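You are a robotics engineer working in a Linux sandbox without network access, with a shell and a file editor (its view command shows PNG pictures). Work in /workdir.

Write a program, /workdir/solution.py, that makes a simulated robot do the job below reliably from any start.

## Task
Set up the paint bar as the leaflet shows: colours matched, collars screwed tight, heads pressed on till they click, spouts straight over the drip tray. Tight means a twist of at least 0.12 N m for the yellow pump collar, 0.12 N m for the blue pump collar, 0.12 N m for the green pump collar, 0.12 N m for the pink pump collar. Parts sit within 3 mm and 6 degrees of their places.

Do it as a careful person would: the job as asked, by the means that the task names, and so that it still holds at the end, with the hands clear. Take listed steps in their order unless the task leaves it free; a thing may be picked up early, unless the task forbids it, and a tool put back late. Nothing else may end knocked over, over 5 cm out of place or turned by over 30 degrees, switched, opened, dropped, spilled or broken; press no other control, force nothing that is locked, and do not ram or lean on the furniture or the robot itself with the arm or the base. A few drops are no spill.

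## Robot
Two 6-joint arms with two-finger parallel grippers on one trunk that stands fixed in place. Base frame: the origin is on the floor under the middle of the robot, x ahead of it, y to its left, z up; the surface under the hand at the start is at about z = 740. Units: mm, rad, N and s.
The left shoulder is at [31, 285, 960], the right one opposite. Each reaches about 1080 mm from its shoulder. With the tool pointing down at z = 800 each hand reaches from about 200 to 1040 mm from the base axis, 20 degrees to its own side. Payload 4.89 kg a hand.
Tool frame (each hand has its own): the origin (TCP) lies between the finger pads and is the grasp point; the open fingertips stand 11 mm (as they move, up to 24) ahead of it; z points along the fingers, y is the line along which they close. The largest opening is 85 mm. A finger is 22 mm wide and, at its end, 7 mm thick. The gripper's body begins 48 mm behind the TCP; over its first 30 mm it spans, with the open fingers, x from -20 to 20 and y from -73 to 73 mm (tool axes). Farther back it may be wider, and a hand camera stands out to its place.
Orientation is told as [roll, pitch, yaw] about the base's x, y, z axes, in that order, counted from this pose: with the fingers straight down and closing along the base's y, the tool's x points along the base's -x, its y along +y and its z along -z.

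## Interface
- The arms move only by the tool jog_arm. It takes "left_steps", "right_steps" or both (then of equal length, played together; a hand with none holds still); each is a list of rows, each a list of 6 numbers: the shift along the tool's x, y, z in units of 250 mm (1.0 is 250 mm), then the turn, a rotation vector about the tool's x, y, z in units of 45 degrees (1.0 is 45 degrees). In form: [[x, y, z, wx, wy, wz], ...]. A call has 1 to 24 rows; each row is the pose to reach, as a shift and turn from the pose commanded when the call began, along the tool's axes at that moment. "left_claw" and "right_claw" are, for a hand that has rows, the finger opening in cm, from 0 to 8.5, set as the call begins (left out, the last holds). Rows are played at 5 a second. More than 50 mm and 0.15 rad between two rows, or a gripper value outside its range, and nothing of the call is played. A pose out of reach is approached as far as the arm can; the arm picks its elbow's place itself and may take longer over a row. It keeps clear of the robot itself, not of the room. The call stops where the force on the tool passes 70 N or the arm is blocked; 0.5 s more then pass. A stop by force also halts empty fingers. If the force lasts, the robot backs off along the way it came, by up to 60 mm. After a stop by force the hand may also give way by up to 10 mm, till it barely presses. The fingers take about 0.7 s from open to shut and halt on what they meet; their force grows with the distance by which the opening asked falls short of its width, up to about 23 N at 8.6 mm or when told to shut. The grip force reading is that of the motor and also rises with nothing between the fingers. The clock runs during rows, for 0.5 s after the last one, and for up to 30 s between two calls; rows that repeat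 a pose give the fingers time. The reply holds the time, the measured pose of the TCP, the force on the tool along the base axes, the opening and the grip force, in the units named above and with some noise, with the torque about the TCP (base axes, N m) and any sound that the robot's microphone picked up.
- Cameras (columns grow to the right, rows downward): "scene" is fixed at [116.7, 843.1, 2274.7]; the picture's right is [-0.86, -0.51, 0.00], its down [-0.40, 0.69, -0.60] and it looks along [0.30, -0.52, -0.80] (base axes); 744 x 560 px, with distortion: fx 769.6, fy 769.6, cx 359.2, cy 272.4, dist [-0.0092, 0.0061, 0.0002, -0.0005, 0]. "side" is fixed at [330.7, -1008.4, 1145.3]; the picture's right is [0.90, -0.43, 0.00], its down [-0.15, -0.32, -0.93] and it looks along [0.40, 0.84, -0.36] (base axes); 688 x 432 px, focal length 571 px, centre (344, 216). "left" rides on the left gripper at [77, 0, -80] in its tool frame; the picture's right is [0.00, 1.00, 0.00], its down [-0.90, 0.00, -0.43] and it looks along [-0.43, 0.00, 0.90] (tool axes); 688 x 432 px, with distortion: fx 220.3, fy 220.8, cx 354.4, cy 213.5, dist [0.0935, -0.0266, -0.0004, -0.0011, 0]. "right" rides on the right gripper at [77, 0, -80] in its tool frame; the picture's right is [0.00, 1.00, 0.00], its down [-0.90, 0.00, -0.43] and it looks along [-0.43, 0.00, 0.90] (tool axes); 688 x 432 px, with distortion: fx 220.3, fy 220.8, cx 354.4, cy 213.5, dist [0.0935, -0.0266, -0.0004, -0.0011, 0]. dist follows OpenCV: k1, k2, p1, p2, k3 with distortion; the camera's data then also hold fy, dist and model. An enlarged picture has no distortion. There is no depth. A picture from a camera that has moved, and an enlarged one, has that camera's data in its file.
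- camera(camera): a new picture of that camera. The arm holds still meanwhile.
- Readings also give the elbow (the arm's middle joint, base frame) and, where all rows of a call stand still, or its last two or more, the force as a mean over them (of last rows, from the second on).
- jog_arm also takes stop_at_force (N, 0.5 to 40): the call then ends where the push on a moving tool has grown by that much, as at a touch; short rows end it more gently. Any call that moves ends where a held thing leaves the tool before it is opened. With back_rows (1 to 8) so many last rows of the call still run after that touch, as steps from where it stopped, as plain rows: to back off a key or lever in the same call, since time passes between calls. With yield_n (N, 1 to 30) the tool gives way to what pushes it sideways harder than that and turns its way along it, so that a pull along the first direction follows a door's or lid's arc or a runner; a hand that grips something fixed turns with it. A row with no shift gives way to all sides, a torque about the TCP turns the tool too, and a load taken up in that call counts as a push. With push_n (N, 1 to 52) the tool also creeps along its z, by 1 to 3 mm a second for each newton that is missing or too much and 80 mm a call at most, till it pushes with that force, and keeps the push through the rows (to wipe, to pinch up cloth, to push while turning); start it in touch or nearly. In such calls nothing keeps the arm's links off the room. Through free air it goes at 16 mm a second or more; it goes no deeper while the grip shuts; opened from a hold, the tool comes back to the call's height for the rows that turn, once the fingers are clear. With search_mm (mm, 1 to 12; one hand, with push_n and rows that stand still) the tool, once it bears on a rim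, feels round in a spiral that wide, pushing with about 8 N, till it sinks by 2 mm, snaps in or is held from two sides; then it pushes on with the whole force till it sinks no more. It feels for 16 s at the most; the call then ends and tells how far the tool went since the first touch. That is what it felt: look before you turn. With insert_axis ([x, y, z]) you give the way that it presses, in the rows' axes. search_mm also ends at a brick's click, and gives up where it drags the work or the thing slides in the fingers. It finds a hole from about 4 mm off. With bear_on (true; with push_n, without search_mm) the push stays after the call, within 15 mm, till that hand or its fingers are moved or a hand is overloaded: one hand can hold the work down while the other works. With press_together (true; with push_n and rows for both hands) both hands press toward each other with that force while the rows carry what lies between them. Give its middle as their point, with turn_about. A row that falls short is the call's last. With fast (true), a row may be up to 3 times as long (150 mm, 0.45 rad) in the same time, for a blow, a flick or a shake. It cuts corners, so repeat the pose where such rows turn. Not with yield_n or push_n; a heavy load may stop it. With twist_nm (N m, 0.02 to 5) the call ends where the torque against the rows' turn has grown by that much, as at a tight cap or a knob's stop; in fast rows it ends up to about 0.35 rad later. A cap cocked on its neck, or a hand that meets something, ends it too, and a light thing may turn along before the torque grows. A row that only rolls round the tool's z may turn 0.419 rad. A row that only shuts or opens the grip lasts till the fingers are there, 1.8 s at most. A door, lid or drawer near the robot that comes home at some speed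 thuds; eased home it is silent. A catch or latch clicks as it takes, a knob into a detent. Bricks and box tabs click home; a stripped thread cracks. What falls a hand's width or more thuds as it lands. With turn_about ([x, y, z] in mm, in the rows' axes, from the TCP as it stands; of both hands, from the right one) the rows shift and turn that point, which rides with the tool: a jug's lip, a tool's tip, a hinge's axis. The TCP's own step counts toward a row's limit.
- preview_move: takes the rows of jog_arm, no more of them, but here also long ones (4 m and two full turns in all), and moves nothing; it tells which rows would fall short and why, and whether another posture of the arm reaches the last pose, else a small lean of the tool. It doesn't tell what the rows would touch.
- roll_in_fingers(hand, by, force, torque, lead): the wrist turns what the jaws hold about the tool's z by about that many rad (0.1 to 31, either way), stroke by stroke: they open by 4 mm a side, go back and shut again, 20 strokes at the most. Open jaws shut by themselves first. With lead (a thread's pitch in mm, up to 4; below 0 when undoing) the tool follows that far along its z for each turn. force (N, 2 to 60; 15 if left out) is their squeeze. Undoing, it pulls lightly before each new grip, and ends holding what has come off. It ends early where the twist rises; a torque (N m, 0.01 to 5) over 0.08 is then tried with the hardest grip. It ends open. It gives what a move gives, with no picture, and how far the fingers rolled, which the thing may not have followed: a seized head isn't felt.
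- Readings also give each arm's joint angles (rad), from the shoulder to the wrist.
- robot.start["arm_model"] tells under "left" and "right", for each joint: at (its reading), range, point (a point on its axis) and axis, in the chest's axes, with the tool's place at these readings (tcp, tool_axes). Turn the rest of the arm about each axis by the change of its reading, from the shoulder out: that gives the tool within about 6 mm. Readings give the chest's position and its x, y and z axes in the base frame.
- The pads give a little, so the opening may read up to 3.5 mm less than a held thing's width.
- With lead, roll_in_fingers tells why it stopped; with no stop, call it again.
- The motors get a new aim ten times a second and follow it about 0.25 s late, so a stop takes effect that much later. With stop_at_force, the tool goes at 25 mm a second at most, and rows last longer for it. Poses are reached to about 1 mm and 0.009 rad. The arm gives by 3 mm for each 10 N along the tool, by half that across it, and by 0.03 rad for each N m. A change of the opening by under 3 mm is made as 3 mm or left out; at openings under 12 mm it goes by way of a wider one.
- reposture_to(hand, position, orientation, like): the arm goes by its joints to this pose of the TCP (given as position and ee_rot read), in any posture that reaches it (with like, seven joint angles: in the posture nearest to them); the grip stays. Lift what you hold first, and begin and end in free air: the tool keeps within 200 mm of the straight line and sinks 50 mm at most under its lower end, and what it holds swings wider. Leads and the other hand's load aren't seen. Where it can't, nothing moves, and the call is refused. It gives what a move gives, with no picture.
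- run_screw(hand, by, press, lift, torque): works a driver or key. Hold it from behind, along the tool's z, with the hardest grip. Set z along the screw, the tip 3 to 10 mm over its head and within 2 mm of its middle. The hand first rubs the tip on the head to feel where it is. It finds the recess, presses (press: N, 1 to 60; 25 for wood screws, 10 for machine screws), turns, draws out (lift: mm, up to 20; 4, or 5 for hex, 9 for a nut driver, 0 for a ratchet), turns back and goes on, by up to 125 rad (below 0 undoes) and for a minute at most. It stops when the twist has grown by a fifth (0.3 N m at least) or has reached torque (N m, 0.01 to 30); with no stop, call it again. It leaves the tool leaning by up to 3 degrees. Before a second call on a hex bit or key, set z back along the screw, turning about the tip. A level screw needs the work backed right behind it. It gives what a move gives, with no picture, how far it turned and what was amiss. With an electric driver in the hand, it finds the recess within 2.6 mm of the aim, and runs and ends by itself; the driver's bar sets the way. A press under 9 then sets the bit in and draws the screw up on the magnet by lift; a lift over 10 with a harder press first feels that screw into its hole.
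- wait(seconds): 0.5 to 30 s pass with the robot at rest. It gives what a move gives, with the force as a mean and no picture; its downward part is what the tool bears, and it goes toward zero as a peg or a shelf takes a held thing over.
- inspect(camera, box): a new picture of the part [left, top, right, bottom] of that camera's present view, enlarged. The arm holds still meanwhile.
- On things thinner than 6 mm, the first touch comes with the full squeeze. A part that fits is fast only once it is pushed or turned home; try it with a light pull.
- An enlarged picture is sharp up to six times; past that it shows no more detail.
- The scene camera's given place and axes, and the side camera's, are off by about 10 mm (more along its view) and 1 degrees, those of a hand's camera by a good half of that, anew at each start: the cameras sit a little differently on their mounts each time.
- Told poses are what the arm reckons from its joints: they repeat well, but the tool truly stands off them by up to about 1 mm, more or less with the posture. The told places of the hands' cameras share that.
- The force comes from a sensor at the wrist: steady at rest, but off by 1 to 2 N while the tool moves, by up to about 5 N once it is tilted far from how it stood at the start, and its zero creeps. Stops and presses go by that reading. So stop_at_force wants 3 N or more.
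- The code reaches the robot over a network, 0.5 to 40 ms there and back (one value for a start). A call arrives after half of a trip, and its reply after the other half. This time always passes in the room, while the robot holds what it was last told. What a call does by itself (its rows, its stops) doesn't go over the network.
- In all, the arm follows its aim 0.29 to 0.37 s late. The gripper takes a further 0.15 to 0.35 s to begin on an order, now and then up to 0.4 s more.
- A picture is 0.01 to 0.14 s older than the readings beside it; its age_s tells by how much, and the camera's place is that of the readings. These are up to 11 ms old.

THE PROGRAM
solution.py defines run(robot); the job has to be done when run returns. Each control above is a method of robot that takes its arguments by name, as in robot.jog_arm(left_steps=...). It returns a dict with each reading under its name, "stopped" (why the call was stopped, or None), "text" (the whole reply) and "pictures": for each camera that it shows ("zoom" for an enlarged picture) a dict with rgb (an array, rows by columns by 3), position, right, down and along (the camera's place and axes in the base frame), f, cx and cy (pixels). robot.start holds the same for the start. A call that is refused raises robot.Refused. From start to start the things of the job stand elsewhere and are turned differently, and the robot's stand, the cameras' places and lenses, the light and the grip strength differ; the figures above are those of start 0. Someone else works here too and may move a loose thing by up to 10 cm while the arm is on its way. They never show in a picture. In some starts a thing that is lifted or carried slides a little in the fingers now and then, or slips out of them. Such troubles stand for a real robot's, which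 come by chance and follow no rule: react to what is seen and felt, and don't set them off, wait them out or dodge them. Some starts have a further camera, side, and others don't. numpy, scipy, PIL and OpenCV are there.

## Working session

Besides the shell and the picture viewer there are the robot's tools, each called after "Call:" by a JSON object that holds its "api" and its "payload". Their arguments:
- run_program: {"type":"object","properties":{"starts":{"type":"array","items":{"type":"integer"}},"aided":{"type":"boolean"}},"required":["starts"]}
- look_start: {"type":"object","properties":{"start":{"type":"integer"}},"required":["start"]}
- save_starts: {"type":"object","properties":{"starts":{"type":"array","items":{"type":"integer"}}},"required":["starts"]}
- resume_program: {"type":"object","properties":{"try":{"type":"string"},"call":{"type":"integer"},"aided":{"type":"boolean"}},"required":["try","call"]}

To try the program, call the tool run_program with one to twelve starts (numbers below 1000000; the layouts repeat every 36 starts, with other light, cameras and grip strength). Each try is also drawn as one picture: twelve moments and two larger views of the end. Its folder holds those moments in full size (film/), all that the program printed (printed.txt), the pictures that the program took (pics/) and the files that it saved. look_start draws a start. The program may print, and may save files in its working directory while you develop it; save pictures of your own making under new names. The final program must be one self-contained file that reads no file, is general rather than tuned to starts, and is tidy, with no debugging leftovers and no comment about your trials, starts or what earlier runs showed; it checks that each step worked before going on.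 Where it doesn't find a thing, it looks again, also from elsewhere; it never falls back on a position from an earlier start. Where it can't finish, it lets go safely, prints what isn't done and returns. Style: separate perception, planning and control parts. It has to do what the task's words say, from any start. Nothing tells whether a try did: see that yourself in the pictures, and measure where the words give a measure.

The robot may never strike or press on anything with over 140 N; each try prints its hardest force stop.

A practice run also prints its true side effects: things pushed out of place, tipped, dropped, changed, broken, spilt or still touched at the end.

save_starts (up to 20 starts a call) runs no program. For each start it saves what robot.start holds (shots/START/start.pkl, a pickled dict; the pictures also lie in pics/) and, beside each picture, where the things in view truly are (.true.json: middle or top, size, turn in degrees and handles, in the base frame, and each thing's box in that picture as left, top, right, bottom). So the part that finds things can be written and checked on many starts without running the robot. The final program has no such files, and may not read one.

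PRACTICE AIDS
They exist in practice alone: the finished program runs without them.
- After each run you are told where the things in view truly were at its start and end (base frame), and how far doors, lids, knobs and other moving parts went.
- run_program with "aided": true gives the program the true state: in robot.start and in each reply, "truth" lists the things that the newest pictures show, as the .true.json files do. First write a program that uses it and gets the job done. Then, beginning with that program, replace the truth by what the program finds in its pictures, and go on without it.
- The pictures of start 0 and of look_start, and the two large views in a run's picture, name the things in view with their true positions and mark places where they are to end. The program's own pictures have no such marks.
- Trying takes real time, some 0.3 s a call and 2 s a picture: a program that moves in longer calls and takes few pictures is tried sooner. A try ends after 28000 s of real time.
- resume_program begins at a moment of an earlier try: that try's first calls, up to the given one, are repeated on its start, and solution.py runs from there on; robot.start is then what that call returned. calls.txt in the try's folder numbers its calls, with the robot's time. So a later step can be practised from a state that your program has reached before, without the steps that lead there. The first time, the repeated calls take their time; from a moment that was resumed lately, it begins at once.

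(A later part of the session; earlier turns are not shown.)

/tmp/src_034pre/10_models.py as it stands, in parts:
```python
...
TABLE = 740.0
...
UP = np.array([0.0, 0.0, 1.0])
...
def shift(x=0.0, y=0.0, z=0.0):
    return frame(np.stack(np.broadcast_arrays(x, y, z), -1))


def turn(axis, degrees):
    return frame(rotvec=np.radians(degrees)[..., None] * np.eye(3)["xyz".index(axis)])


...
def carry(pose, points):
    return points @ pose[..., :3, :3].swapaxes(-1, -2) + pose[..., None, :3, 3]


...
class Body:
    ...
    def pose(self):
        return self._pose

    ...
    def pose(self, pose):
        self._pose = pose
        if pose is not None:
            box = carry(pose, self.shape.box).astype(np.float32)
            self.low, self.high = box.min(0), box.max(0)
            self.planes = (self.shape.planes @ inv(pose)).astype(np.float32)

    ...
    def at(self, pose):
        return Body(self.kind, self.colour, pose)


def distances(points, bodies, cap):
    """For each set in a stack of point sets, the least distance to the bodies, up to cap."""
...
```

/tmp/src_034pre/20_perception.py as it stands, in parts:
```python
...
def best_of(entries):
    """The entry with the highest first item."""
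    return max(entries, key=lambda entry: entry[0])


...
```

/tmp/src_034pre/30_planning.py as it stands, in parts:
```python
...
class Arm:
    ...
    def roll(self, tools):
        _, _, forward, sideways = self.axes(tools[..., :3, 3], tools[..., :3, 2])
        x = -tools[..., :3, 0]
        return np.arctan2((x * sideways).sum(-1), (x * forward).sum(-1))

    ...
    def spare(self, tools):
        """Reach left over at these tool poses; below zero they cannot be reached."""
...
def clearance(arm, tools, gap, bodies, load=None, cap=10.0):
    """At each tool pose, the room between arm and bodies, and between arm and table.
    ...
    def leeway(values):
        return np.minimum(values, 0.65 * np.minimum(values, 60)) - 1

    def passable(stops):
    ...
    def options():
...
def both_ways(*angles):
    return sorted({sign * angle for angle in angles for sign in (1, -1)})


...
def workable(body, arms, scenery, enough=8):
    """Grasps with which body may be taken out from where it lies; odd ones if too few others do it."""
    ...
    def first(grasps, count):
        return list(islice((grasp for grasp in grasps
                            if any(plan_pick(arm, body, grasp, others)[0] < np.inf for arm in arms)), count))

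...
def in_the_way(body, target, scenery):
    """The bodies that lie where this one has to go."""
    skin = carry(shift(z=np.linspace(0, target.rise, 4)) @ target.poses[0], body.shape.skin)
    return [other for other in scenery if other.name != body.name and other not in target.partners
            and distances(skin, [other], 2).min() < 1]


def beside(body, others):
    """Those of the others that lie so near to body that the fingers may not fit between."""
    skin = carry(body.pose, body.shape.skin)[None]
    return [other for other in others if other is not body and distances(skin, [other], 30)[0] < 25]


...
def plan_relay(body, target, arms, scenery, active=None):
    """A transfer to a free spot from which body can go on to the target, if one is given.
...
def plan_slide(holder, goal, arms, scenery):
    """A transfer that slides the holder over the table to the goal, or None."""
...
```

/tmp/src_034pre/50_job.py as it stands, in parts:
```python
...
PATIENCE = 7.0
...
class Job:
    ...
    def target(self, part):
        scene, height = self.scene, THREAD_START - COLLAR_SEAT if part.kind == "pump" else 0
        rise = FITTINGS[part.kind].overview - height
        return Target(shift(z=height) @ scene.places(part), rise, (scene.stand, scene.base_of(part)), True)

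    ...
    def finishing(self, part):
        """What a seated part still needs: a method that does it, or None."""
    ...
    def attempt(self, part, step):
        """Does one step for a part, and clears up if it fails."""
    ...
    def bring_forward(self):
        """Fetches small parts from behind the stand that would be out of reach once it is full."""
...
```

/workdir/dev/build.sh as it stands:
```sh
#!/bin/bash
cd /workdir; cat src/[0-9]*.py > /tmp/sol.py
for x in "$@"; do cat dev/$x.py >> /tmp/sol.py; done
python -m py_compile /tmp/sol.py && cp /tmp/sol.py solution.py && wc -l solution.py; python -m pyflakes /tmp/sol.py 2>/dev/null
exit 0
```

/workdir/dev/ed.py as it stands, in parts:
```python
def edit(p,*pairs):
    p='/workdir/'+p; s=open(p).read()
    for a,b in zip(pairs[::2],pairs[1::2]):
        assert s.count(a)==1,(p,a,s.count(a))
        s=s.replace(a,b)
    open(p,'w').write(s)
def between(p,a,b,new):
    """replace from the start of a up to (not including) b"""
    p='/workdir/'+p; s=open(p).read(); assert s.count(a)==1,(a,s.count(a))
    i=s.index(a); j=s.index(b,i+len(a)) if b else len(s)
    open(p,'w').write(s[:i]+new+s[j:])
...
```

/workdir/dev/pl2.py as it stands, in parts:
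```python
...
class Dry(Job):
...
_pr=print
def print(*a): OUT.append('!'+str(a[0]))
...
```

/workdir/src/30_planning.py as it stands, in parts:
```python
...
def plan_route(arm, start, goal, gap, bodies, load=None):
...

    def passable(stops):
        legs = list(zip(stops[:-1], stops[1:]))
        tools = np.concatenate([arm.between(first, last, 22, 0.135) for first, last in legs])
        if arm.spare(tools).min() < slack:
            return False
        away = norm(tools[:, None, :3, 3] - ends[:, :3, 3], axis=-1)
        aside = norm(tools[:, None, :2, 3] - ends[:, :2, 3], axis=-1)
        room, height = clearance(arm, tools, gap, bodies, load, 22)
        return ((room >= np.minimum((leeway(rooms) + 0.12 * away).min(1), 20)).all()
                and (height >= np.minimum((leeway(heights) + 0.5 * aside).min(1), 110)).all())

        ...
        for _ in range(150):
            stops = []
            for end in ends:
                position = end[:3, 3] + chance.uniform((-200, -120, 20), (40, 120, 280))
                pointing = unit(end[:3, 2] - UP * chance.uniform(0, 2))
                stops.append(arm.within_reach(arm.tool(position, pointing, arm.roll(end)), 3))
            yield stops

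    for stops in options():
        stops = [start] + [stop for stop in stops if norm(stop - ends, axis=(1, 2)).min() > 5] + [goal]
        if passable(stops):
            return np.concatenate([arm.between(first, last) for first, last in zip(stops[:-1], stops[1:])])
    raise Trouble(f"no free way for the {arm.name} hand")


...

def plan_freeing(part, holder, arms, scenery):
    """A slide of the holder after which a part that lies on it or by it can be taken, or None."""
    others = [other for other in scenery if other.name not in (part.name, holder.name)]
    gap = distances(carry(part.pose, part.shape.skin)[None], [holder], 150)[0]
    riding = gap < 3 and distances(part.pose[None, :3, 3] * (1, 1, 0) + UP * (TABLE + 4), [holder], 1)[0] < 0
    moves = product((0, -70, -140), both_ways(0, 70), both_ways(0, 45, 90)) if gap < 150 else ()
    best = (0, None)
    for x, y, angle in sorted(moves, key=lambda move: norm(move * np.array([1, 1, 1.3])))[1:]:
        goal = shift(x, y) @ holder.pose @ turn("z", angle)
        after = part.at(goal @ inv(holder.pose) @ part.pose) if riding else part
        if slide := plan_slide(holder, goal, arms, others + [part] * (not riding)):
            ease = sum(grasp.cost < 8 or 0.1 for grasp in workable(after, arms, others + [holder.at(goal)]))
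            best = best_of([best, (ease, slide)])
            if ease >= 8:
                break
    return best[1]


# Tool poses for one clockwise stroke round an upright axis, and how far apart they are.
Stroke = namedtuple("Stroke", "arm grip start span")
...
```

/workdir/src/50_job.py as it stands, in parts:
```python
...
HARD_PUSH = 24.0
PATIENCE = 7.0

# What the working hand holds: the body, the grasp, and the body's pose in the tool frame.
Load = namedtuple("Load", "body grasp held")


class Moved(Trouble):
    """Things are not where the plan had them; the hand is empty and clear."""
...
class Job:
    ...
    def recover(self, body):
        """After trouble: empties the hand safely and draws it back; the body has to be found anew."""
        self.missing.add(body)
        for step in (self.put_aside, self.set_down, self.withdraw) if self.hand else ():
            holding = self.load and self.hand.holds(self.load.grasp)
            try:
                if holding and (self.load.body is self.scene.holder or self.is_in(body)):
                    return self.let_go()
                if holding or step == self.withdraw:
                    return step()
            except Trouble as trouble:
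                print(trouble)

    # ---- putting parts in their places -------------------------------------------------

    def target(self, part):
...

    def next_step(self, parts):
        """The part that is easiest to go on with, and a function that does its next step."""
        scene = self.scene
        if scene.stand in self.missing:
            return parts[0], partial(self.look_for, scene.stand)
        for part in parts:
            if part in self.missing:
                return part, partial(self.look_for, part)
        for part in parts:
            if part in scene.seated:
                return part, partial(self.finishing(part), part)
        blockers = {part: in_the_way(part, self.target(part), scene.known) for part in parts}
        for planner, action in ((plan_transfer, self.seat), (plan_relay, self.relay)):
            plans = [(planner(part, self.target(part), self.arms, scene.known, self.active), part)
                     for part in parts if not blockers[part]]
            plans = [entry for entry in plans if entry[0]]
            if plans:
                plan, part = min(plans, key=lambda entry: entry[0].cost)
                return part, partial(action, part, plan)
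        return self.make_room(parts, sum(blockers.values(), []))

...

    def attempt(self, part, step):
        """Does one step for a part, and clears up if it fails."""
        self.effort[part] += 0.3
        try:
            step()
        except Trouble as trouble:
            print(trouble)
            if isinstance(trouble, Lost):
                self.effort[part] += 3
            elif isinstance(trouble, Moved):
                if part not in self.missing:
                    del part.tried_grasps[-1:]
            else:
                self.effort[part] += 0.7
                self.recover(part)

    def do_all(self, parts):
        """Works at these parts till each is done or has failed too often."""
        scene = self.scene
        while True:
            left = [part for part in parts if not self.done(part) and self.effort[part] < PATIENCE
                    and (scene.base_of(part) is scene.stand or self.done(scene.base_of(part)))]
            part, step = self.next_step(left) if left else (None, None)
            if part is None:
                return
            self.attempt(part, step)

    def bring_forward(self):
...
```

View /workdir/view/td.png

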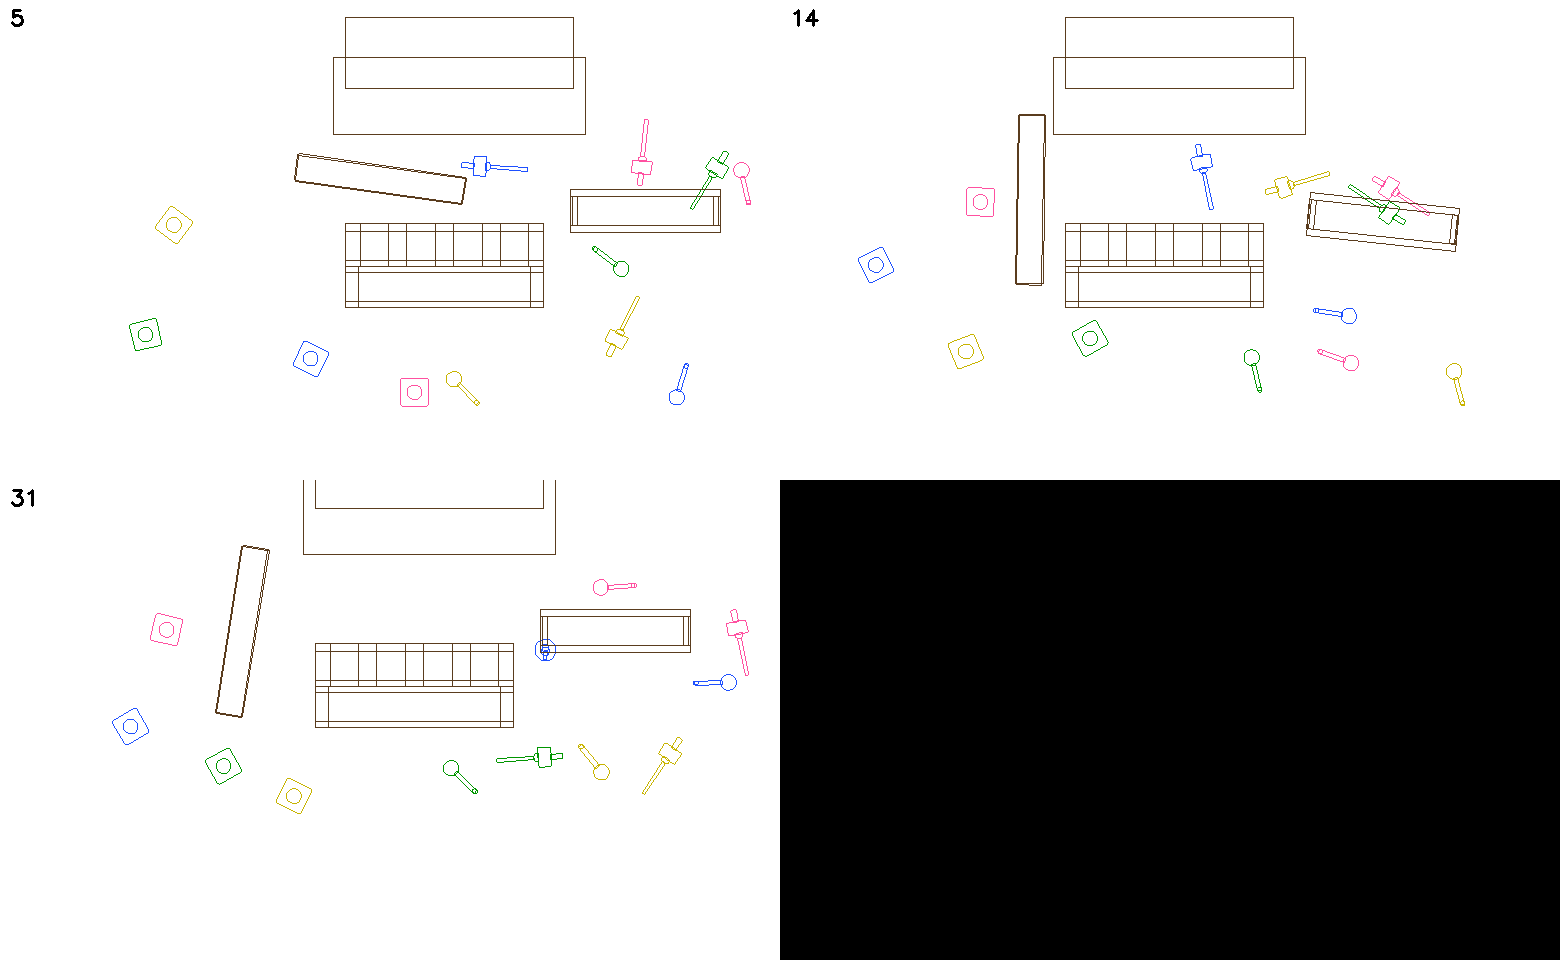

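```bash
cd /workdir; cat > /tmp/t2.py <<'E'
import sys; sys.argv=['x']
src=open('/workdir/dev/pl2.py').read().split("if __name__")[0]
exec(src)
_route=plan_route
def plan_route(arm,start,goal,gap,bodies,load=None):
    try: return _route(arm,start,goal,gap,bodies,load)
    except Trouble:
        ends=np.array([start,goal]); _pr('FAIL',start,goal,gap,clearance(arm,ends,gap,bodies,load,22),clearance(arm,ends,gap,bodies,None,22),arm.spare(ends),arm.roll(ends))
        for b in bodies: _pr(b.name,clearance(arm,ends,gap,[b],load,40)[0])
        for dz in range(0,120,15): _pr(dz,arm.spare(shift(z=dz)@start),clearance(arm,(shift(z=dz)@start)[None],gap,bodies,load,22))
        raise
_pick=Job.pick
def pick(s,b,p): _pr(b.name,p.exit[-1][:3,3],p.cost); _pick(s,b,p)
Job.pick=pick
OUT=[]; j=Dry(5); j.bring_forward(); _pr(OUT)
E
python /tmp/t2.py
```

```text
[]
```

```bash
cd /workdir; sed -i 's/j.bring_forward()/j.run()/' /tmp/t2.py; python /tmp/t2.py
```

```text
pink bottle [ 0.  0. 49.] 1.5506009638962808
blue bottle [ 0.  0. 49.] 0.11309758138635696
yellow bottle [ 0.  0. 49.] 1.9710580908331798
green bottle [ 0.  0. 49.] 1.715495243656397
yellow pump [ 0.  0. 49.] 7.912261761318332
pink pump [ 0.  0. 49.] 0.014139217968978546
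pink pump [ 0.  0. 49.] 6.767950291024412
blue pump [ 0.  0. 49.] 0.35389211596353093
blue pump [ 0.  0. 49.] 6.035327268082622
green pump [ 30.34 126.41  12.  ] 18.74831524666124
FAIL [[  -0.79    0.61   -0.07  946.11]
 [   0.6     0.74   -0.31 -406.63]
 [  -0.13   -0.29   -0.95  788.24]
 [   0.      0.      0.      1.  ]] [[ -0.99   0.11   0.07 535.14]
 [  0.11   0.99  -0.04  21.3 ]
 [ -0.07  -0.03  -1.   827.32]
 [  0.     0.     0.     1.  ]] 33.78873321836242 (array([15.28, 22.  ], dtype=float32), array([12.03, 50.  ])) (array([18.86, 22.  ], dtype=float32), array([17.74, 62.41])) [ 10.1  269.96] [-0.62 -0.68]
stand [40. 40.]
room [40. 40.]
leaflet [27.5 40. ]
holder [15.28 40.  ]
yellow bottle [40. 40.]
blue bottle [40. 40.]
green bottle [40. 40.]
pink bottle [40. 40.]
yellow pump [40. 40.]
blue pump [40. 40.]
pink pump [40. 40.]
yellow head [40. 40.]
blue head [40. 40.]
green head [40. 40.]
pink head [40. 40.]
tray [40. 40.]
0 10.102445981953565 (array([15.28], dtype=float32), array([12.03]))
15 8.766515123999056 (array([22.], dtype=float32), array([27.03]))
30 7.152869249128457 (array([13.12], dtype=float32), array([42.03]))
45 5.263176791683577 (array([9.24], dtype=float32), array([57.03]))
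60 3.099374665473988 (array([9.24], dtype=float32), array([72.03]))
75 0.6636585620333335 (array([18.28], dtype=float32), array([87.03]))
90 -2.0415278616852675 (array([22.], dtype=float32), array([102.03]))
105 -5.0135047858751705 (array([22.], dtype=float32), array([117.03]))
green pump [ 0.  0. 49.] 0.020021990201946213
green pump [ 0.  0. 49.] 6.522394163830572
tray [ 0.  0. 49.] 7.878276994443875
pink head [ 0.  0. 49.] 0.5187686337784924
yellow head [ 0.  0. 49.] 0.5445320010253828
green head [ 0.  0. 49.] 0.6994806115000145
blue head [ 0.  0. 49.] 2.509416648252796
['relay pink pump r w33/50 2>0 c0', 'relay blue pump r w33/50 17>15 c0', 'relay green pump r w34/41 18>5 c19', '!no free way for the right hand', 'relay green pump r w33/50 2>0 c0']
```

```bash
cd /workdir; cat > /tmp/e1.py <<'E'
exec(open('dev/ed.py').read())
edit(L,'''    def passable(stops):
''','''    def passable(stops, most):
''','''(leeway(rooms) + 0.12 * away).min(1), 20)).all()''','''(leeway(rooms) + 0.12 * away).min(1), most)).all()''',
'''    for stops in options():
        stops = [start] + [stop for stop in stops if norm(stop - ends, axis=(1, 2)).min() > 5] + [goal]
        if passable(stops):
''','''    for margin, stops in ((margin, stops) for margin in (20, 5) for stops in options()):
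        stops = [start] + [stop for stop in stops if norm(stop - ends, axis=(1, 2)).min() > 5] + [goal]
        if passable(stops, margin):
''',
'''    def passable(stops, most):
''','''    def passable(stops, margin):
''','.min(1), most))','.min(1), margin))')
between(L,'def plan_freeing','# Tool poses for one clockwise','''def ease_of(part, arms, scenery):
    """How many ways there are to take a part; awkward ones count little."""
    return sum(grasp.cost < 8 or 0.1 for grasp in workable(part, arms, scenery))


def plan_freeing(part, holder, arms, scenery):
    """A slide of the holder after which a part that lies on it or by it is easier to take, or None."""
    others = [other for other in scenery if other.name not in (part.name, holder.name)]
    gap = distances(carry(part.pose, part.shape.skin)[None], [holder], 150)[0]
    riding = gap < 3 and distances(part.pose[None, :3, 3] * (1, 1, 0) + UP * (TABLE + 4), [holder], 1)[0] < 0
    moves = product((0, -70, -140), both_ways(0, 70), both_ways(0, 45, 90)) if gap < 150 else ()
    best = (1.5 * ease_of(part, arms, scenery), None)
    for x, y, angle in sorted(moves, key=lambda move: norm(move * np.array([1, 1, 1.3])))[1:]:
        goal = shift(x, y) @ holder.pose @ turn("z", angle)
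        after = part.at(goal @ inv(holder.pose) @ part.pose) if riding else part
        if best[0] < 8 and (slide := plan_slide(holder, goal, arms, others + [part] * (not riding))):
            best = best_of([best, (ease_of(after, arms, others + [holder.at(goal)]), slide)])
    return best[1]


''')
between(J,'    def next_step','    def attempt','''    def steps(self, parts):
        """Yields the steps with which the work on these parts could go on, the most pressing first."""
        scene = self.scene
        if scene.stand in self.missing:
            yield Step(0, parts[0], partial(self.look_for, scene.stand))
        yield from (Step(0, part, partial(self.look_for, part)) for part in parts if part in self.missing)
        yield from (Step(0, part, partial(self.finishing(part), part)) for part in parts if part in scene.seated)
        blockers = {part: in_the_way(part, self.target(part), scene.known) for part in parts}
        for planner, action, weight in ((plan_transfer, self.seat, 0), (plan_relay, self.relay, 1)):
            plans = [(planner(part, self.target(part), self.arms, scene.known, self.active), part)
                     for part in parts if not blockers[part]]
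            for plan, part in sorted((entry for entry in plans if entry[0]), key=lambda entry: entry[0].cost):
                yield Step(weight * plan.cost, part, partial(action, part, plan))
        yield from self.room_making(parts, sum(blockers.values(), []))

    def room_making(self, parts, blockers):
        """Yields steps after which one of these stuck parts may go on."""
        scene = self.scene
        loose = [other for other in scene.known if other in scene.parts and other not in scene.seated]
        crowds = {part: beside(part, loose) for part in parts}
        for other in blockers + sum(crowds.values(), []):
            if other in loose and self.effort[other] < PATIENCE:
                if other in self.missing:
                    yield Step(0, other, partial(self.look_for, other))
                if plan := plan_relay(other, None, self.arms, scene.known, self.active):
                    yield Step(plan.cost, other, partial(self.relay, other, plan))
        for part in parts if scene.holder.pose is not None else ():
            if plan := plan_freeing(part, scene.holder, self.arms, scene.known):
                yield Step(plan.cost, part, partial(self.free, part, plan))
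        for part in parts:
            light = [other for other in crowds[part] if other.kind in ("pump", "head")]
            firm = [other for other in scene.known if other not in light]
            if light and (plan := plan_relay(part, None, self.arms, firm, self.active)):
                yield Step(plan.cost + AWKWARD, part, partial(self.relay, part, plan, light))

    def next_step(self, parts):
        """The first step that is not awkward, or else the least awkward; None if there is none."""
        awkward = []
        for step in self.steps(parts):
            if step.cost < AWKWARD:
                return step
            awkward.append(step)
        return min(awkward, key=lambda step: step.cost, default=None)

''')
edit(J,'''            part, step = self.next_step(left) if left else (None, None)
            if part is None:
                return
            self.attempt(part, step)
''','''            if not left or not (step := self.next_step(left)):
                return
            self.attempt(step.part, step.action)
''','''    def attempt(self, part, step):
''','''    def attempt(self, part, action):
''','''        try:
            step()
        except Trouble as trouble:
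            print(trouble)
            if isinstance(trouble, Lost):''','''        try:
            action()
        except Trouble as trouble:
            print(trouble)
            if isinstance(trouble, Lost):''',
'''PATIENCE = 7.0
''','''PATIENCE, AWKWARD = 7.0, 14.0
''','''Load = namedtuple("Load", "body grasp held")
''','''Load = namedtuple("Load", "body grasp held")
# Something to do next: how awkward it is, the part that it is for, and a function that does it.
Step = namedtuple("Step", "cost part action")
''')
E
python /tmp/e1.py; cat dev/ed.py; grep -n "def best_of" -A4 src/*.py; grep -n "next_step\|make_room" dev/*.py; dev/build.sh; (timeout 560 python dev/pl2.py $(seq 0 17) > /tmp/p_a.txt & timeout 560 python dev/pl2.py $(seq 18 35) > /tmp/p_b.txt; wait); cat /tmp/p_a.txt /tmp/p_b.txt | cut -c1-330
```

```text
def edit(p,*pairs):
    p='/workdir/'+p; s=open(p).read()
    for a,b in zip(pairs[::2],pairs[1::2]):
        assert s.count(a)==1,(p,a,s.count(a))
        s=s.replace(a,b)
    open(p,'w').write(s)
def between(p,a,b,new):
    """replace from the start of a up to (not including) b"""
    p='/workdir/'+p; s=open(p).read(); assert s.count(a)==1,(a,s.count(a))
    i=s.index(a); j=s.index(b,i+len(a)) if b else len(s)
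    open(p,'w').write(s[:i]+new+s[j:])
M,P,L,C,J='src/10_models.py','src/20_perception.py','src/30_planning.py','src/40_control.py','src/50_job.py'
src/20_perception.py:379:def best_of(entries):
src/20_perception.py-380-    """The entry with the highest first item."""
src/20_perception.py-381-    return max(entries, key=lambda entry: entry[0])
src/20_perception.py-382-
src/20_perception.py-383-
dev/plant.py:53:                p,step=self.make_room([b],[]); txt+=' | room '+str(step and step.func.__name__)
2320 solution.py
0 10s relay yellow pump r w33/50 2>0 c0; relay blue pump r w33/50 17>15 c2
1 15s relay yellow pump r w33/50 2>0 c2; relay blue pump r w6/20 2>0 c5; relay pink pump r w6/20 0>0 c4
2 11s relay pink pump r w33/50 2>0 c0; relay yellow pump r w9/23 15>0 c3
3 11s yellow pump r w33/50 35>55 c13; relay pink pump r w33/50 0>0 c0
4 33s relay green head l w24/42 45>45 c5 t0; relay green pump r w33/50 13>15 c1; relay blue pump r w6/20 0>0 c5; relay yellow pump r w20/32 15>0 c8; pink head r w24/42 15>15 c13
5 21s relay pink pump r w33/50 2>0 c0; relay blue pump r w33/50 17>15 c0; relay pink head r w71/82 12>12 c6 t0; relay green pump r w33/50 15>0 c3
6 19s relay pink pump r w33/50 2>0 c2; relay blue pump r w33/50 15>0 c1; relay yellow pump r w33/50 17>15 c2; relay green pump r w20/32 15>0 c4
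7 9s relay blue pump r w33/50 2>0 c0; relay green pump r w6/20 15>0 c4
8 26s relay yellow head r w24/42 30>30 c5 t0; relay yellow pump r w9/23 15>0 c5; relay green pump r w6/20 2>0 c5; relay pink pump r w20/32 0>0 c6
9 14s yellow pump r w33/41 43>45 c11; relay blue pump l w33/50 2>0 c0; relay pink pump l w6/20 0>0 c4
10 16s relay yellow pump r w33/41 17>15 c3; relay blue pump l w33/50 2>0 c4; relay pink pump r w6/20 15>0 c6
11 20s pink pump r w33/41 43>45 c16; relay blue pump r w33/50 2>0 c0; relay yellow pump r w33/50 2>0 c0; relay green pump r w6/20 15>0 c4
12 10s relay blue pump r w33/50 32>30 c3; relay yellow pump l w6/20 2>0 c4
13 16s relay green pump r w33/50 2>0 c2; relay yellow pump r w6/20 2>0 c4; relay blue pump r w20/32 2>0 c4
14 31s relay blue pump l w20/32 30>0 c6; relay pink pump r w20/32 15>0 c9; slide holder r w48/68 0>0 c0[  0.   -70.     0.79]; relay green pump r w6/20 52>45 c12; slide holder r w48/68 0>0 c0[-0.   70.   -0.79]
15 10s relay green pump r w33/50 2>0 c0; relay blue pump r w33/50 13>15 c1
16 14s pink pump r w33/41 33>55 c15; relay yellow pump r w6/20 3>0 c4; relay green pump r w6/20 20>15 c4
17 5s relay pink pump r w33/50 2>0 c0
18 23s relay pink pump l w33/50 15>15 c0; relay green pump r w33/50 2>0 c2; relay yellow pump r w33/50 17>15 c0; relay blue pump r w20/32 15>0 c7
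19 20s relay green pump r w6/20 15>0 c6; relay blue pump r w20/32 30>0 c5; relay yellow head r w24/42 0>0 c3 t0
20 8s relay blue pump l w6/20 13>15 c6; relay blue head r w71/82 0>0 c7 t0; relay green head r w71/82 32>32 c10 t0
21 14s relay pink pump r w33/50 0>0 c3; relay green pump r w9/23 15>0 c4; yellow head r w24/33 15>15 c12; relay green head r w71/82 22>22 c7 t0
22 16s relay yellow pump r w33/50 17>15 c2; relay pink pump r w33/50 13>15 c3; relay blue pump r w6/20 23>15 c7
23 19s relay yellow pump l w33/50 17>15 c0; relay pink pump r w33/50 2>0 c2; relay green pump r w9/23 15>0 c3
24 16s relay green pump r w33/50 2>0 c2; relay pink pump r w33/50 17>15 c1; relay yellow pump r w33/50 15>0 c4
25 9s yellow pump r w33/41 33>55 c14; relay pink pump l w33/50 0>0 c0; relay blue pump r w6/20 20>15 c7
26 10s pink pump r w33/50 33>55 c13; relay yellow pump r w33/50 0>0 c0; relay blue pump r w6/20 2>0 c4
27 10s relay blue pump r w33/50 2>0 c0; relay pink pump r w6/20 0>0 c7
28 16s green pump r w33/41 43>45 c11; yellow pump r w33/41 33>55 c12; relay pink pump r w9/23 0>0 c3; relay blue pump r w9/23 2>0 c3
29 12s relay blue pump r w33/50 13>15 c2; relay pink bottle l w24/42 52>52 c11; relay pink pump r w33/50 2>0 c0; relay yellow pump r w20/32 15>0 c4
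30 8s relay pink pump r w33/50 2>0 c0; relay blue pump r w6/20 2>0 c4
31 16s stroke green 175/10; stroke yellow 175/10; stroke blue 135/20; relay pink pump r w33/50 17>15 c0; slide holder r w48/68 0>0 c0[-70.   0.   0.]; slide holder r w48/68 0>0 c0[70.  0.  0.]
32 25s relay pink pump l w33/50 15>15 c0; relay green pump r w33/50 2>0 c2; relay blue pump r w33/50 2>0 c0; relay yellow pump r w20/32 2>0 c6
33 9s relay blue pump l w6/20 32>30 c8; relay blue bottle l w46/66 48>48 c9; stroke green 175/10; stroke blue 135/20; relay yellow pump r w6/20 2>0 c4; stroke yellow 175/10; relay pink pump r w6/20 23>15 c6
34 11s relay blue pump r w33/50 2>0 c0; relay yellow pump r w33/50 13>15 c0
35 5s relay yellow pump r w33/50 2>0 c0
```

```bash
cd /workdir; dev/build.sh hook; cp -r src /tmp/src_034
```

```text
2404 solution.py
```

Call:
{"api": "run_program", "payload": {"starts": [185,194,211,230,184,237], "aided": true}}

```text
start 185: the program ran to its end; ended at 892 s after 467 calls; force stops 0; side effects: none; picture: runs/034_start185/film.png
truly, at the start (base frame, mm): drip tray middle [902.0, 17.0, 750.0], turned 82.0 degrees; square yellow bottle middle [826.0, 361.0, 789.0], turned -126.0 degrees; square blue bottle middle [603.0, 133.0, 789.0], turned 155.0 degrees; square green bottle middle [643.0, 408.0, 789.0], turned -166.0 degrees; square pink bottle middle [547.0, -40.0, 789.0], turned -90.0 degrees; yellow pump collar middle [657.0, -388.0, 756.0], turned -117.0 degrees; yellow pump head middle [552.0, -122.0, 750.0], turned -46.0 degrees; blue pump collar middle [922.0, -175.0, 756.0], turned 176.0 degrees; blue pump head middle [561.0, -485.0, 750.0], turned 73.0 degrees; green pump collar middle [900.0, -532.0, 756.0], turned 58.0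 degrees; green pump head middle [767.0, -366.0, 750.0], turned 143.0 degrees; pink pump collar middle [947.0, -421.0, 756.0], turned -96.0 degrees; pink pump head middle [894.0, -590.0, 750.0], turned -78.0 degrees; pump holder middle [849.0, -425.0, 780.0], turned -90.0 degrees; paint bar stand middle [759.0, -90.0, 758.0], turned -90.0 degrees
truly, at the end (base frame, mm): drip tray middle [724.0, -88.0, 759.0], turned -90.0 degrees; square yellow bottle middle [791.0, 28.0, 797.0], turned 180.0 degrees; square blue bottle middle [791.0, -50.0, 797.0], turned 179.0 degrees; square green bottle middle [791.0, -128.0, 797.0], turned 180.0 degrees; square pink bottle middle [791.0, -207.0, 797.0], turned -90.0 degrees; yellow pump collar middle [791.0, 28.0, 818.0], turned 8.0 degrees; yellow pump head middle [768.0, 28.0, 872.0], turned -90.0 degrees; blue pump collar middle [791.0, -50.0, 818.0], turned -57.0 degrees; blue pump head middle [768.0, -50.0, 872.0], turned -90.0 degrees; green pump collar middle [791.0, -128.0, 818.0], turned -21.0 degrees; green pump head middle [767.0, -128.0, 872.0], turned -90.0 degrees; pink pump collar middle [791.0, -207.0, 818.0], turned 22.0 degrees; pink pump head middle [767.0, -206.0, 872.0], turned -90.0 degrees
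[892s #467] The paint bar is set up.
wall 833 cpu 76 views 87 MB 204

start 194: the program ran to its end; ended at 918 s after 486 calls; force stops 0; side effects: none; picture: runs/034_start194/film.png
truly, at the start (base frame, mm): drip tray middle [868.0, 234.0, 750.0], turned -1.0 degrees; square yellow bottle middle [615.0, 341.0, 789.0], turned -158.0 degrees; square blue bottle middle [759.0, 491.0, 789.0], turned -152.0 degrees; square green bottle middle [637.0, 135.0, 789.0], turned 120.0 degrees; square pink bottle middle [864.0, 318.0, 789.0], turned -2.0 degrees; yellow pump collar middle [896.0, -212.0, 756.0], turned -163.0 degrees; yellow pump head middle [559.0, -479.0, 750.0], turned -75.0 degrees; blue pump collar middle [906.0, -57.0, 756.0], turned 102.0 degrees; blue pump head middle [678.0, -274.0, 750.0], turned 171.0 degrees; green pump collar middle [860.0, -344.0, 765.0], turned 146.0 degrees; green pump head middle [582.0, -141.0, 750.0], turned -76.0 degrees; pink pump collar middle [874.0, -385.0, 756.0], turned 147.0 degrees; pink pump head middle [604.0, -279.0, 750.0], turned 159.0 degrees; pump holder middle [831.0, -354.0, 780.0], turned -96.0 degrees; paint bar stand middle [759.0, 10.0, 758.0], turned -90.0 degrees
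truly, at the end (base frame, mm): drip tray middle [723.0, 10.0, 759.0], turned -90.0 degrees; square yellow bottle middle [791.0, 127.0, 797.0], turned -179.0 degrees; square blue bottle middle [791.0, 49.0, 797.0], turned 180.0 degrees; square green bottle middle [791.0, -30.0, 797.0], turned 90.0 degrees; square pink bottle middle [791.0, -107.0, 797.0], turned 0.0 degrees; yellow pump collar middle [791.0, 127.0, 818.0], turned -54.0 degrees; yellow pump head middle [767.0, 126.0, 872.0], turned -90.0 degrees; blue pump collar middle [791.0, 49.0, 818.0], turned -54.0 degrees; blue pump head middle [767.0, 49.0, 872.0], turned -90.0 degrees; green pump collar middle [791.0, -30.0, 818.0], turned 42.0 degrees; green pump head middle [768.0, -30.0, 872.0], turned -90.0 degrees; pink pump collar middle [791.0, -107.0, 818.0], turned -177.0 degrees; pink pump head middle [767.0, -107.0, 872.0], turned -90.0 degrees
[424s #216] something has moved at the pink pump
[690s #345] the fingers met something at the tray
[918s #486] The paint bar is set up.
wall 834 cpu 84 views 93 MB 235

start 211: the program ran to its end; ended at 981 s after 500 calls; force stops 0; side effects: none; picture: runs/034_start211/film.png
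truly, at the start (base frame, mm): drip tray middle [948.0, 247.0, 750.0], turned -9.0 degrees; square yellow bottle middle [674.0, 161.0, 789.0], turned -29.0 degrees; square blue bottle middle [790.0, 433.0, 789.0], turned 121.0 degrees; square green bottle middle [724.0, 278.0, 789.0], turned 30.0 degrees; square pink bottle middle [951.0, 373.0, 789.0], turned -103.0 degrees; yellow pump collar middle [724.0, -452.0, 756.0], turned 56.0 degrees; yellow pump head middle [732.0, -337.0, 750.0], turned 129.0 degrees; blue pump collar middle [913.0, -258.0, 803.0], turned 88.0 degrees; blue pump head middle [863.0, -540.0, 750.0], turned -179.0 degrees; green pump collar middle [737.0, -232.0, 756.0], turned 4.0 degrees; green pump head middle [704.0, -118.0, 750.0], turned -44.0 degrees; pink pump collar middle [930.0, -583.0, 756.0], turned 102.0 degrees; pink pump head middle [1023.0, -374.0, 750.0], turned 3.0 degrees
truly, at the end (base frame, mm): drip tray middle [822.0, -39.0, 759.0], turned -90.0 degrees; square yellow bottle middle [891.0, 77.0, 797.0], turned 0.0 degrees; square blue bottle middle [891.0, -1.0, 797.0], turned 89.0 degrees; square green bottle middle [891.0, -79.0, 797.0], turned -1.0 degrees; square pink bottle middle [891.0, -157.0, 797.0], turned -90.0 degrees; yellow pump collar middle [891.0, 77.0, 818.0], turned -74.0 degrees; yellow pump head middle [867.0, 77.0, 872.0], turned -90.0 degrees; blue pump collar middle [891.0, -1.0, 817.0], turned -78.0 degrees; blue pump head middle [868.0, -1.0, 872.0], turned -90.0 degrees; green pump collar middle [891.0, -79.0, 818.0], turned -84.0 degrees; green pump head middle [868.0, -79.0, 872.0], turned -90.0 degrees; pink pump collar middle [891.0, -157.0, 818.0], turned -53.0 degrees; pink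 pump head middle [868.0, -157.0, 872.0], turned -90.0 degrees
[981s #500] The paint bar is set up.
wall 828 cpu 61 views 83 MB 226

start 230: the program ran to its end; ended at 976 s after 522 calls; force stops 0; side effects: none; picture: runs/034_start230/film.png
truly, at the start (base frame, mm): drip tray middle [868.0, 233.0, 750.0], turned -1.0 degrees; square yellow bottle middle [615.0, 341.0, 789.0], turned -158.0 degrees; square blue bottle middle [759.0, 491.0, 789.0], turned -152.0 degrees; square green bottle middle [637.0, 134.0, 789.0], turned 120.0 degrees; square pink bottle middle [864.0, 317.0, 789.0], turned -2.0 degrees; yellow pump collar middle [896.0, -212.0, 756.0], turned -163.0 degrees; yellow pump head middle [559.0, -479.0, 750.0], turned -75.0 degrees; blue pump collar middle [906.0, -57.0, 756.0], turned 102.0 degrees; blue pump head middle [678.0, -274.0, 750.0], turned 171.0 degrees; green pump collar middle [860.0, -344.0, 765.0], turned 146.0 degrees; green pump head middle [582.0, -141.0, 750.0], turned -76.0 degrees; pink pump collar middle [874.0, -385.0, 756.0], turned 147.0 degrees; pink pump head middle [604.0, -279.0, 750.0], turned 159.0 degrees; pump holder middle [831.0, -354.0, 780.0], turned -96.0 degrees; paint bar stand middle [759.0, 10.0, 758.0], turned -90.0 degrees
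truly, at the end (base frame, mm): drip tray middle [723.0, 9.0, 759.0], turned -90.0 degrees; square yellow bottle middle [791.0, 127.0, 797.0], turned 180.0 degrees; square blue bottle middle [791.0, 49.0, 797.0], turned 179.0 degrees; square green bottle middle [791.0, -29.0, 797.0], turned 90.0 degrees; square pink bottle middle [791.0, -107.0, 797.0], turned -1.0 degrees; yellow pump collar middle [791.0, 127.0, 818.0], turned 129.0 degrees; yellow pump head middle [767.0, 127.0, 872.0], turned -90.0 degrees; blue pump collar middle [791.0, 49.0, 818.0], turned -96.0 degrees; blue pump head middle [767.0, 49.0, 872.0], turned -90.0 degrees; green pump collar middle [791.0, -29.0, 818.0], turned 31.0 degrees; green pump head middle [768.0, -29.0, 872.0], turned -90.0 degrees; pink pump collar middle [791.0, -107.0, 818.0], turned -85.0 degrees; pink pump head middle [767.0, -107.0, 872.0], turned -90.0 degrees
[289s #143] the blue pump did not come along
[309s #152] there is less room at the blue pump than it seemed
[339s #167] something has moved at the blue pump
[578s #287] something has moved at the green pump
[589s #293] the green pump did not come along
[625s #314] something has moved at the green pump
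[642s #322] the right hand was stopped on its way: stopped in row 7 (right hand): the held thing left the tool; the commanded pose is now the measured one
[674s #342] something has moved at the green pump
[976s #522] The paint bar is set up.
wall 877 cpu 98 views 103 MB 241

start 184: the program ran to its end; ended at 876 s after 457 calls; force stops 0; side effects: none; picture: runs/034_start184/film.png
truly, at the start (base frame, mm): drip tray middle [802.0, 278.0, 750.0], turned -3.0 degrees; square yellow bottle middle [828.0, 451.0, 789.0], turned -105.0 degrees; square blue bottle middle [785.0, 368.0, 789.0], turned 179.0 degrees; square green bottle middle [611.0, 389.0, 789.0], turned 58.0 degrees; square pink bottle middle [919.0, 391.0, 789.0], turned 102.0 degrees; yellow pump collar middle [1015.0, -449.0, 756.0], turned 150.0 degrees; yellow pump head middle [725.0, -268.0, 750.0], turned 130.0 degrees; blue pump collar middle [903.0, -236.0, 764.0], turned 100.0 degrees; blue pump head middle [746.0, -399.0, 750.0], turned 134.0 degrees; green pump collar middle [884.0, -418.0, 756.0], turned -12.0 degrees; green pump head middle [961.0, -20.0, 750.0], turned -130.0 degrees; pink pump collar middle [890.0, -340.0, 756.0], turned -139.0 degrees; pink pump head middle [972.0, -142.0, 750.0], turned -85.0 degrees; paint bar stand middle [809.0, 60.0, 758.0], turned -90.0 degrees
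truly, at the end (base frame, mm): drip tray middle [772.0, 59.0, 759.0], turned 90.0 degrees; square yellow bottle middle [841.0, 177.0, 797.0], turned -91.0 degrees; square blue bottle middle [841.0, 99.0, 797.0], turned 180.0 degrees; square green bottle middle [841.0, 21.0, 797.0], turned -1.0 degrees; square pink bottle middle [841.0, -57.0, 797.0], turned 89.0 degrees; yellow pump collar middle [841.0, 177.0, 818.0], turned -26.0 degrees; yellow pump head middle [818.0, 177.0, 872.0], turned -89.0 degrees; blue pump collar middle [841.0, 99.0, 818.0], turned -55.0 degrees; blue pump head middle [818.0, 98.0, 872.0], turned -90.0 degrees; green pump collar middle [841.0, 21.0, 818.0], turned -115.0 degrees; green pump head middle [818.0, 21.0, 872.0], turned -90.0 degrees; pink pump collar middle [841.0, -57.0, 818.0], turned -84.0 degrees; pink pump head middle [818.0, -58.0, 872.0], turned -90.0 degrees
[876s #457] The paint bar is set up.
wall 774 cpu 76 views 86 MB 210

start 237: the program ran to its end; ended at 838 s after 448 calls; force stops 0; side effects: none; picture: runs/034_start237/film.png
truly, at the start (base frame, mm): drip tray middle [934.0, 302.0, 750.0], turned -133.0 degrees; square yellow bottle middle [706.0, 465.0, 789.0], turned 17.0 degrees; square blue bottle middle [908.0, 76.0, 789.0], turned 87.0 degrees; square green bottle middle [614.0, 118.0, 789.0], turned -95.0 degrees; square pink bottle middle [732.0, 260.0, 789.0], turned 121.0 degrees; yellow pump collar middle [635.0, -439.0, 756.0], turned 33.0 degrees; yellow pump head middle [903.0, -538.0, 750.0], turned 78.0 degrees; blue pump collar middle [648.0, -245.0, 756.0], turned 57.0 degrees; blue pump head middle [981.0, -404.0, 750.0], turned 141.0 degrees; green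 pump collar middle [822.0, -538.0, 756.0], turned 46.0 degrees; green pump head middle [911.0, -3.0, 750.0], turned 87.0 degrees; pink pump collar middle [899.0, -143.0, 756.0], turned 100.0 degrees; pink pump head middle [670.0, -379.0, 750.0], turned 83.0 degrees; pump holder middle [832.0, -385.0, 780.0], turned -80.0 degrees; paint bar stand middle [759.0, -40.0, 758.0], turned -90.0 degrees
truly, at the end (base frame, mm): drip tray middle [724.0, -40.0, 759.0], turned -90.0 degrees; square yellow bottle middle [790.0, 76.0, 797.0], turned 0.0 degrees; square blue bottle middle [791.0, -1.0, 797.0], turned 89.0 degrees; square green bottle middle [791.0, -79.0, 797.0], turned -90.0 degrees; square pink bottle middle [791.0, -157.0, 797.0], turned 90.0 degrees; yellow pump collar middle [790.0, 76.0, 818.0], turned -71.0 degrees; yellow pump head middle [767.0, 76.0, 872.0], turned -90.0 degrees; blue pump collar middle [791.0, -1.0, 818.0], turned -23.0 degrees; blue pump head middle [767.0, -1.0, 872.0], turned -90.0 degrees; green pump collar middle [791.0, -79.0, 818.0], turned -96.0 degrees; green pump head middle [767.0, -79.0, 872.0], turned -90.0 degrees; pink pump collar middle [791.0, -157.0, 818.0], turned -40.0 degrees; pink pump head middle [767.0, -157.0, 872.0], turned -90.0 degrees
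[838s #448] The paint bar is set up.
wall 761 cpu 52 views 84 MB 190
```

```bash
cd /workdir; grep -l leant runs/034_*/trace.txt; cat dev/tr.sh; W=210 dev/tr.sh 034_start194 335 356
```

```text
#!/bin/bash
# tr.sh run from-call to-call [grep -v pattern]
awk -v a=$2 -v b=$3 '{s=substr($0,9,4)+0; if(s>=a&&s<=b)print}' /workdir/runs/$1/trace.txt | sed -E 's/stopped in row/STOP/; s/\((left|right) hand\): the//; s/; the comm.*//; s/  +/ /g; s/\[ /[/g; s/(left|right)_claw/claw/; s/stop_at_force/saf/; s/force on the tool changed by as much as was asked/force/' | tr -d "'" | grep -v -E "${4:-^$}" | cut -c1-${W:-185}
 668.9 #335 > r 1 [790.5, -29.6, 858.7] [0.2 -0.1 -174.8] F [0.1, -0.3, -0.4] Tz -0.02 gap 43.2 
 668.9 #335 stroke -30 twist 0.20 z 842.9
 670.2 #336 > r 3 [790.5, -28.8, 919.0] [0.2 -0.1 -174.9] F [0.7, -0.5, -0.2] Tz -0.03 gap 43.2 
 670.2 #337 view 57 zoom 1.0
 670.2 #337 confirm stand 0.82 q=0.82 [759.3 9.6 740.2]/[0.2 -0. -0. ] est-true [0.3 -0.4 0.2] true [759.0, 10.0, 758.0] yaw -90.0 tilt 0
 670.2 #337 confirm green pump 0.71 q=0.71 [791.8 -30. 843.7]/[-0. -0.4 0.2] est-true [1. -1. 0.7] true [791.0, -29.0, 818.0] yaw 42.0 tilt 0
 670.2 #337 seating green pump True [0.6 0.6 0.4 0. ]
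 670.2 #337 seat tray <left w2/24 c5.4 place-lean 0 exit [0. 0. 49.] goal [723.2 9.6 748.9]>
 670.2 #337 pick tray <left w2/24 c5.4 place-lean 0 exit [0. 0. 49.] goal [723.2 9.6 748.9]>
 670.2 #337 park
 675.2 #338 > r 20 {claw: 8.5} [588.6, -319.8, 1026.9] [-6.3 -1.6 77.5] F [0.6, -0.1, -0.2] Tz -0.02 gap 85.2 
 678.3 #339 > r 12 {claw: 8.5} [469.8, -489.9, 1090.1] [-0.1 -10. 0.2] F [0.3, -0.1, 0.1] Tz -0.04 gap 85.2 
 682.4 #340 > l 17 {claw: 8.5} [866.5, 207.7, 939.8] [-0.3 0. -90.9] F [0.5, 0.8, 0.3] Tz 0.02 gap 85.2 
 682.4 #341 view 58 zoom 2.1
 682.4 #341 confirm tray 0.94 q=0.94 [868.2 233.8 740. ]/[0. 0. 89.2] est-true [0.2 -0.2 -0. ] true [868.0, 234.0, 750.0] yaw -1.0 tilt 0
 682.4 #341 locate tray False q=0.94 [868.2 233.8 740. ]/[0. 0. 89.2] est-true [0.2 -0.2 -0. ] true [868.0, 234.0, 750.0] yaw -1.0 tilt 0
 685.9 #342 > l 13 {claw: 2.45} [868.5, 212.5, 833.1] [-0.1 0.2 -0.7] F [0.3, -0.1, -0.6] Tz 0.02 gap 24.8 
 685.9 #343 view 59 zoom 1.0
 686.9 #344 > l 1 [868.5, 212.5, 813.4] [0.2 -0.3 -0.8] F [1.2, -0.2, 0.4] Tz 0.03 gap 24.8 
 689.5 #345 > l 9 {saf: 6} [868.2, 212.7, 777.8] [0.3 -0.2 -0.8] F [0.3, 0.1, 2.0] Tz 0.03 gap 24.8 STOP 9 force
 689.5 #345 PRINT the fingers met something at the tray
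 689.5 #345 recover tray
 689.5 #345 withdraw
 690.7 #346 > l 1 {claw: 3.6799999999999997} [868.2, 212.7, 777.8] [0.3 -0.2 -0.8] F [1.1, -0.2, 0.8] Tz 0.02 gap 36.8 
 692.0 #347 > l 3 [868.4, 212.7, 837.5] [0.3 -0.2 -0.8] F [0.7, -0.2, -0.4] Tz 0.0 gap 36.8 
 692.0 #347 look_for tray
 693.6 #348 > l 5 {claw: 8.5} [835.4, 234.3, 980.0] [-0.2 -14.7 0.2] F [1.1, -0.3, -1.0] Tz 0.03 gap 85.2 
 693.6 #349 view 60 zoom 1.0
 697.0 #350 > l 13 {claw: 8.5} [862.5, 266.9, 979.3] [-0.2 -15.2 -79.9] F [0.5, -0.7, 0.0] Tz 0.0 gap 85.2 
 697.0 #351 view 61 zoom 1.0
 697.0 #351 locate tray True q=0.94 [786.4 261.8 740.1]/[-0. -0. 89.6] est-true [-0.6 -0.2 0.1] true [787.0, 262.0, 750.0] yaw 0.0 tilt 0
 697.0 #351 seating tray False [259.9 -9.6 0. 89.7]
 697.0 #351 seat tray <left w2/24 c3.9 place-lean 0 exit [0. 0. 49.] goal [723.2 9.6 748.9]>
 697.0 #351 pick tray <left w2/24 c3.9 place-lean 0 exit [0. 0. 49.] goal [723.2 9.6 748.9]>
 699.0 #352 > l 4 {claw: 8.5} [786.0, 236.9, 939.7] [-0.1 -0.3 -90.4] F [1.0, 0.0, -0.6] Tz 0.01 gap 85.2 
 699.0 #353 view 62 zoom 2.1
 699.0 #353 confirm tray 0.94 q=0.94 [786.9 261.8 740.2]/[-0. 0. 89.6] est-true [-0.1 -0.2 0.2] true [787.0, 262.0, 750.0] yaw 0.0 tilt 0
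 699.0 #353 locate tray False q=0.94 [786.9 261.8 740.2]/[-0. 0. 89.6] est-true [-0.1 -0.2 0.2] true [787.0, 262.0, 750.0] yaw 0.0 tilt 0
 702.6 #354 > l 13 {claw: 2.45} [787.3, 239.7, 833.5] [-0.1 0. -0.5] F [1.1, 0.2, 0.4] Tz 0.02 gap 24.8 
 702.6 #355 view 63 zoom 1.0
 703.8 #356 > l 1 [786.9, 240.4, 813.0] [-0.1 0. -0.6] F [0.9, 0.3, 0.6] Tz 0.03 gap 24.8 
```

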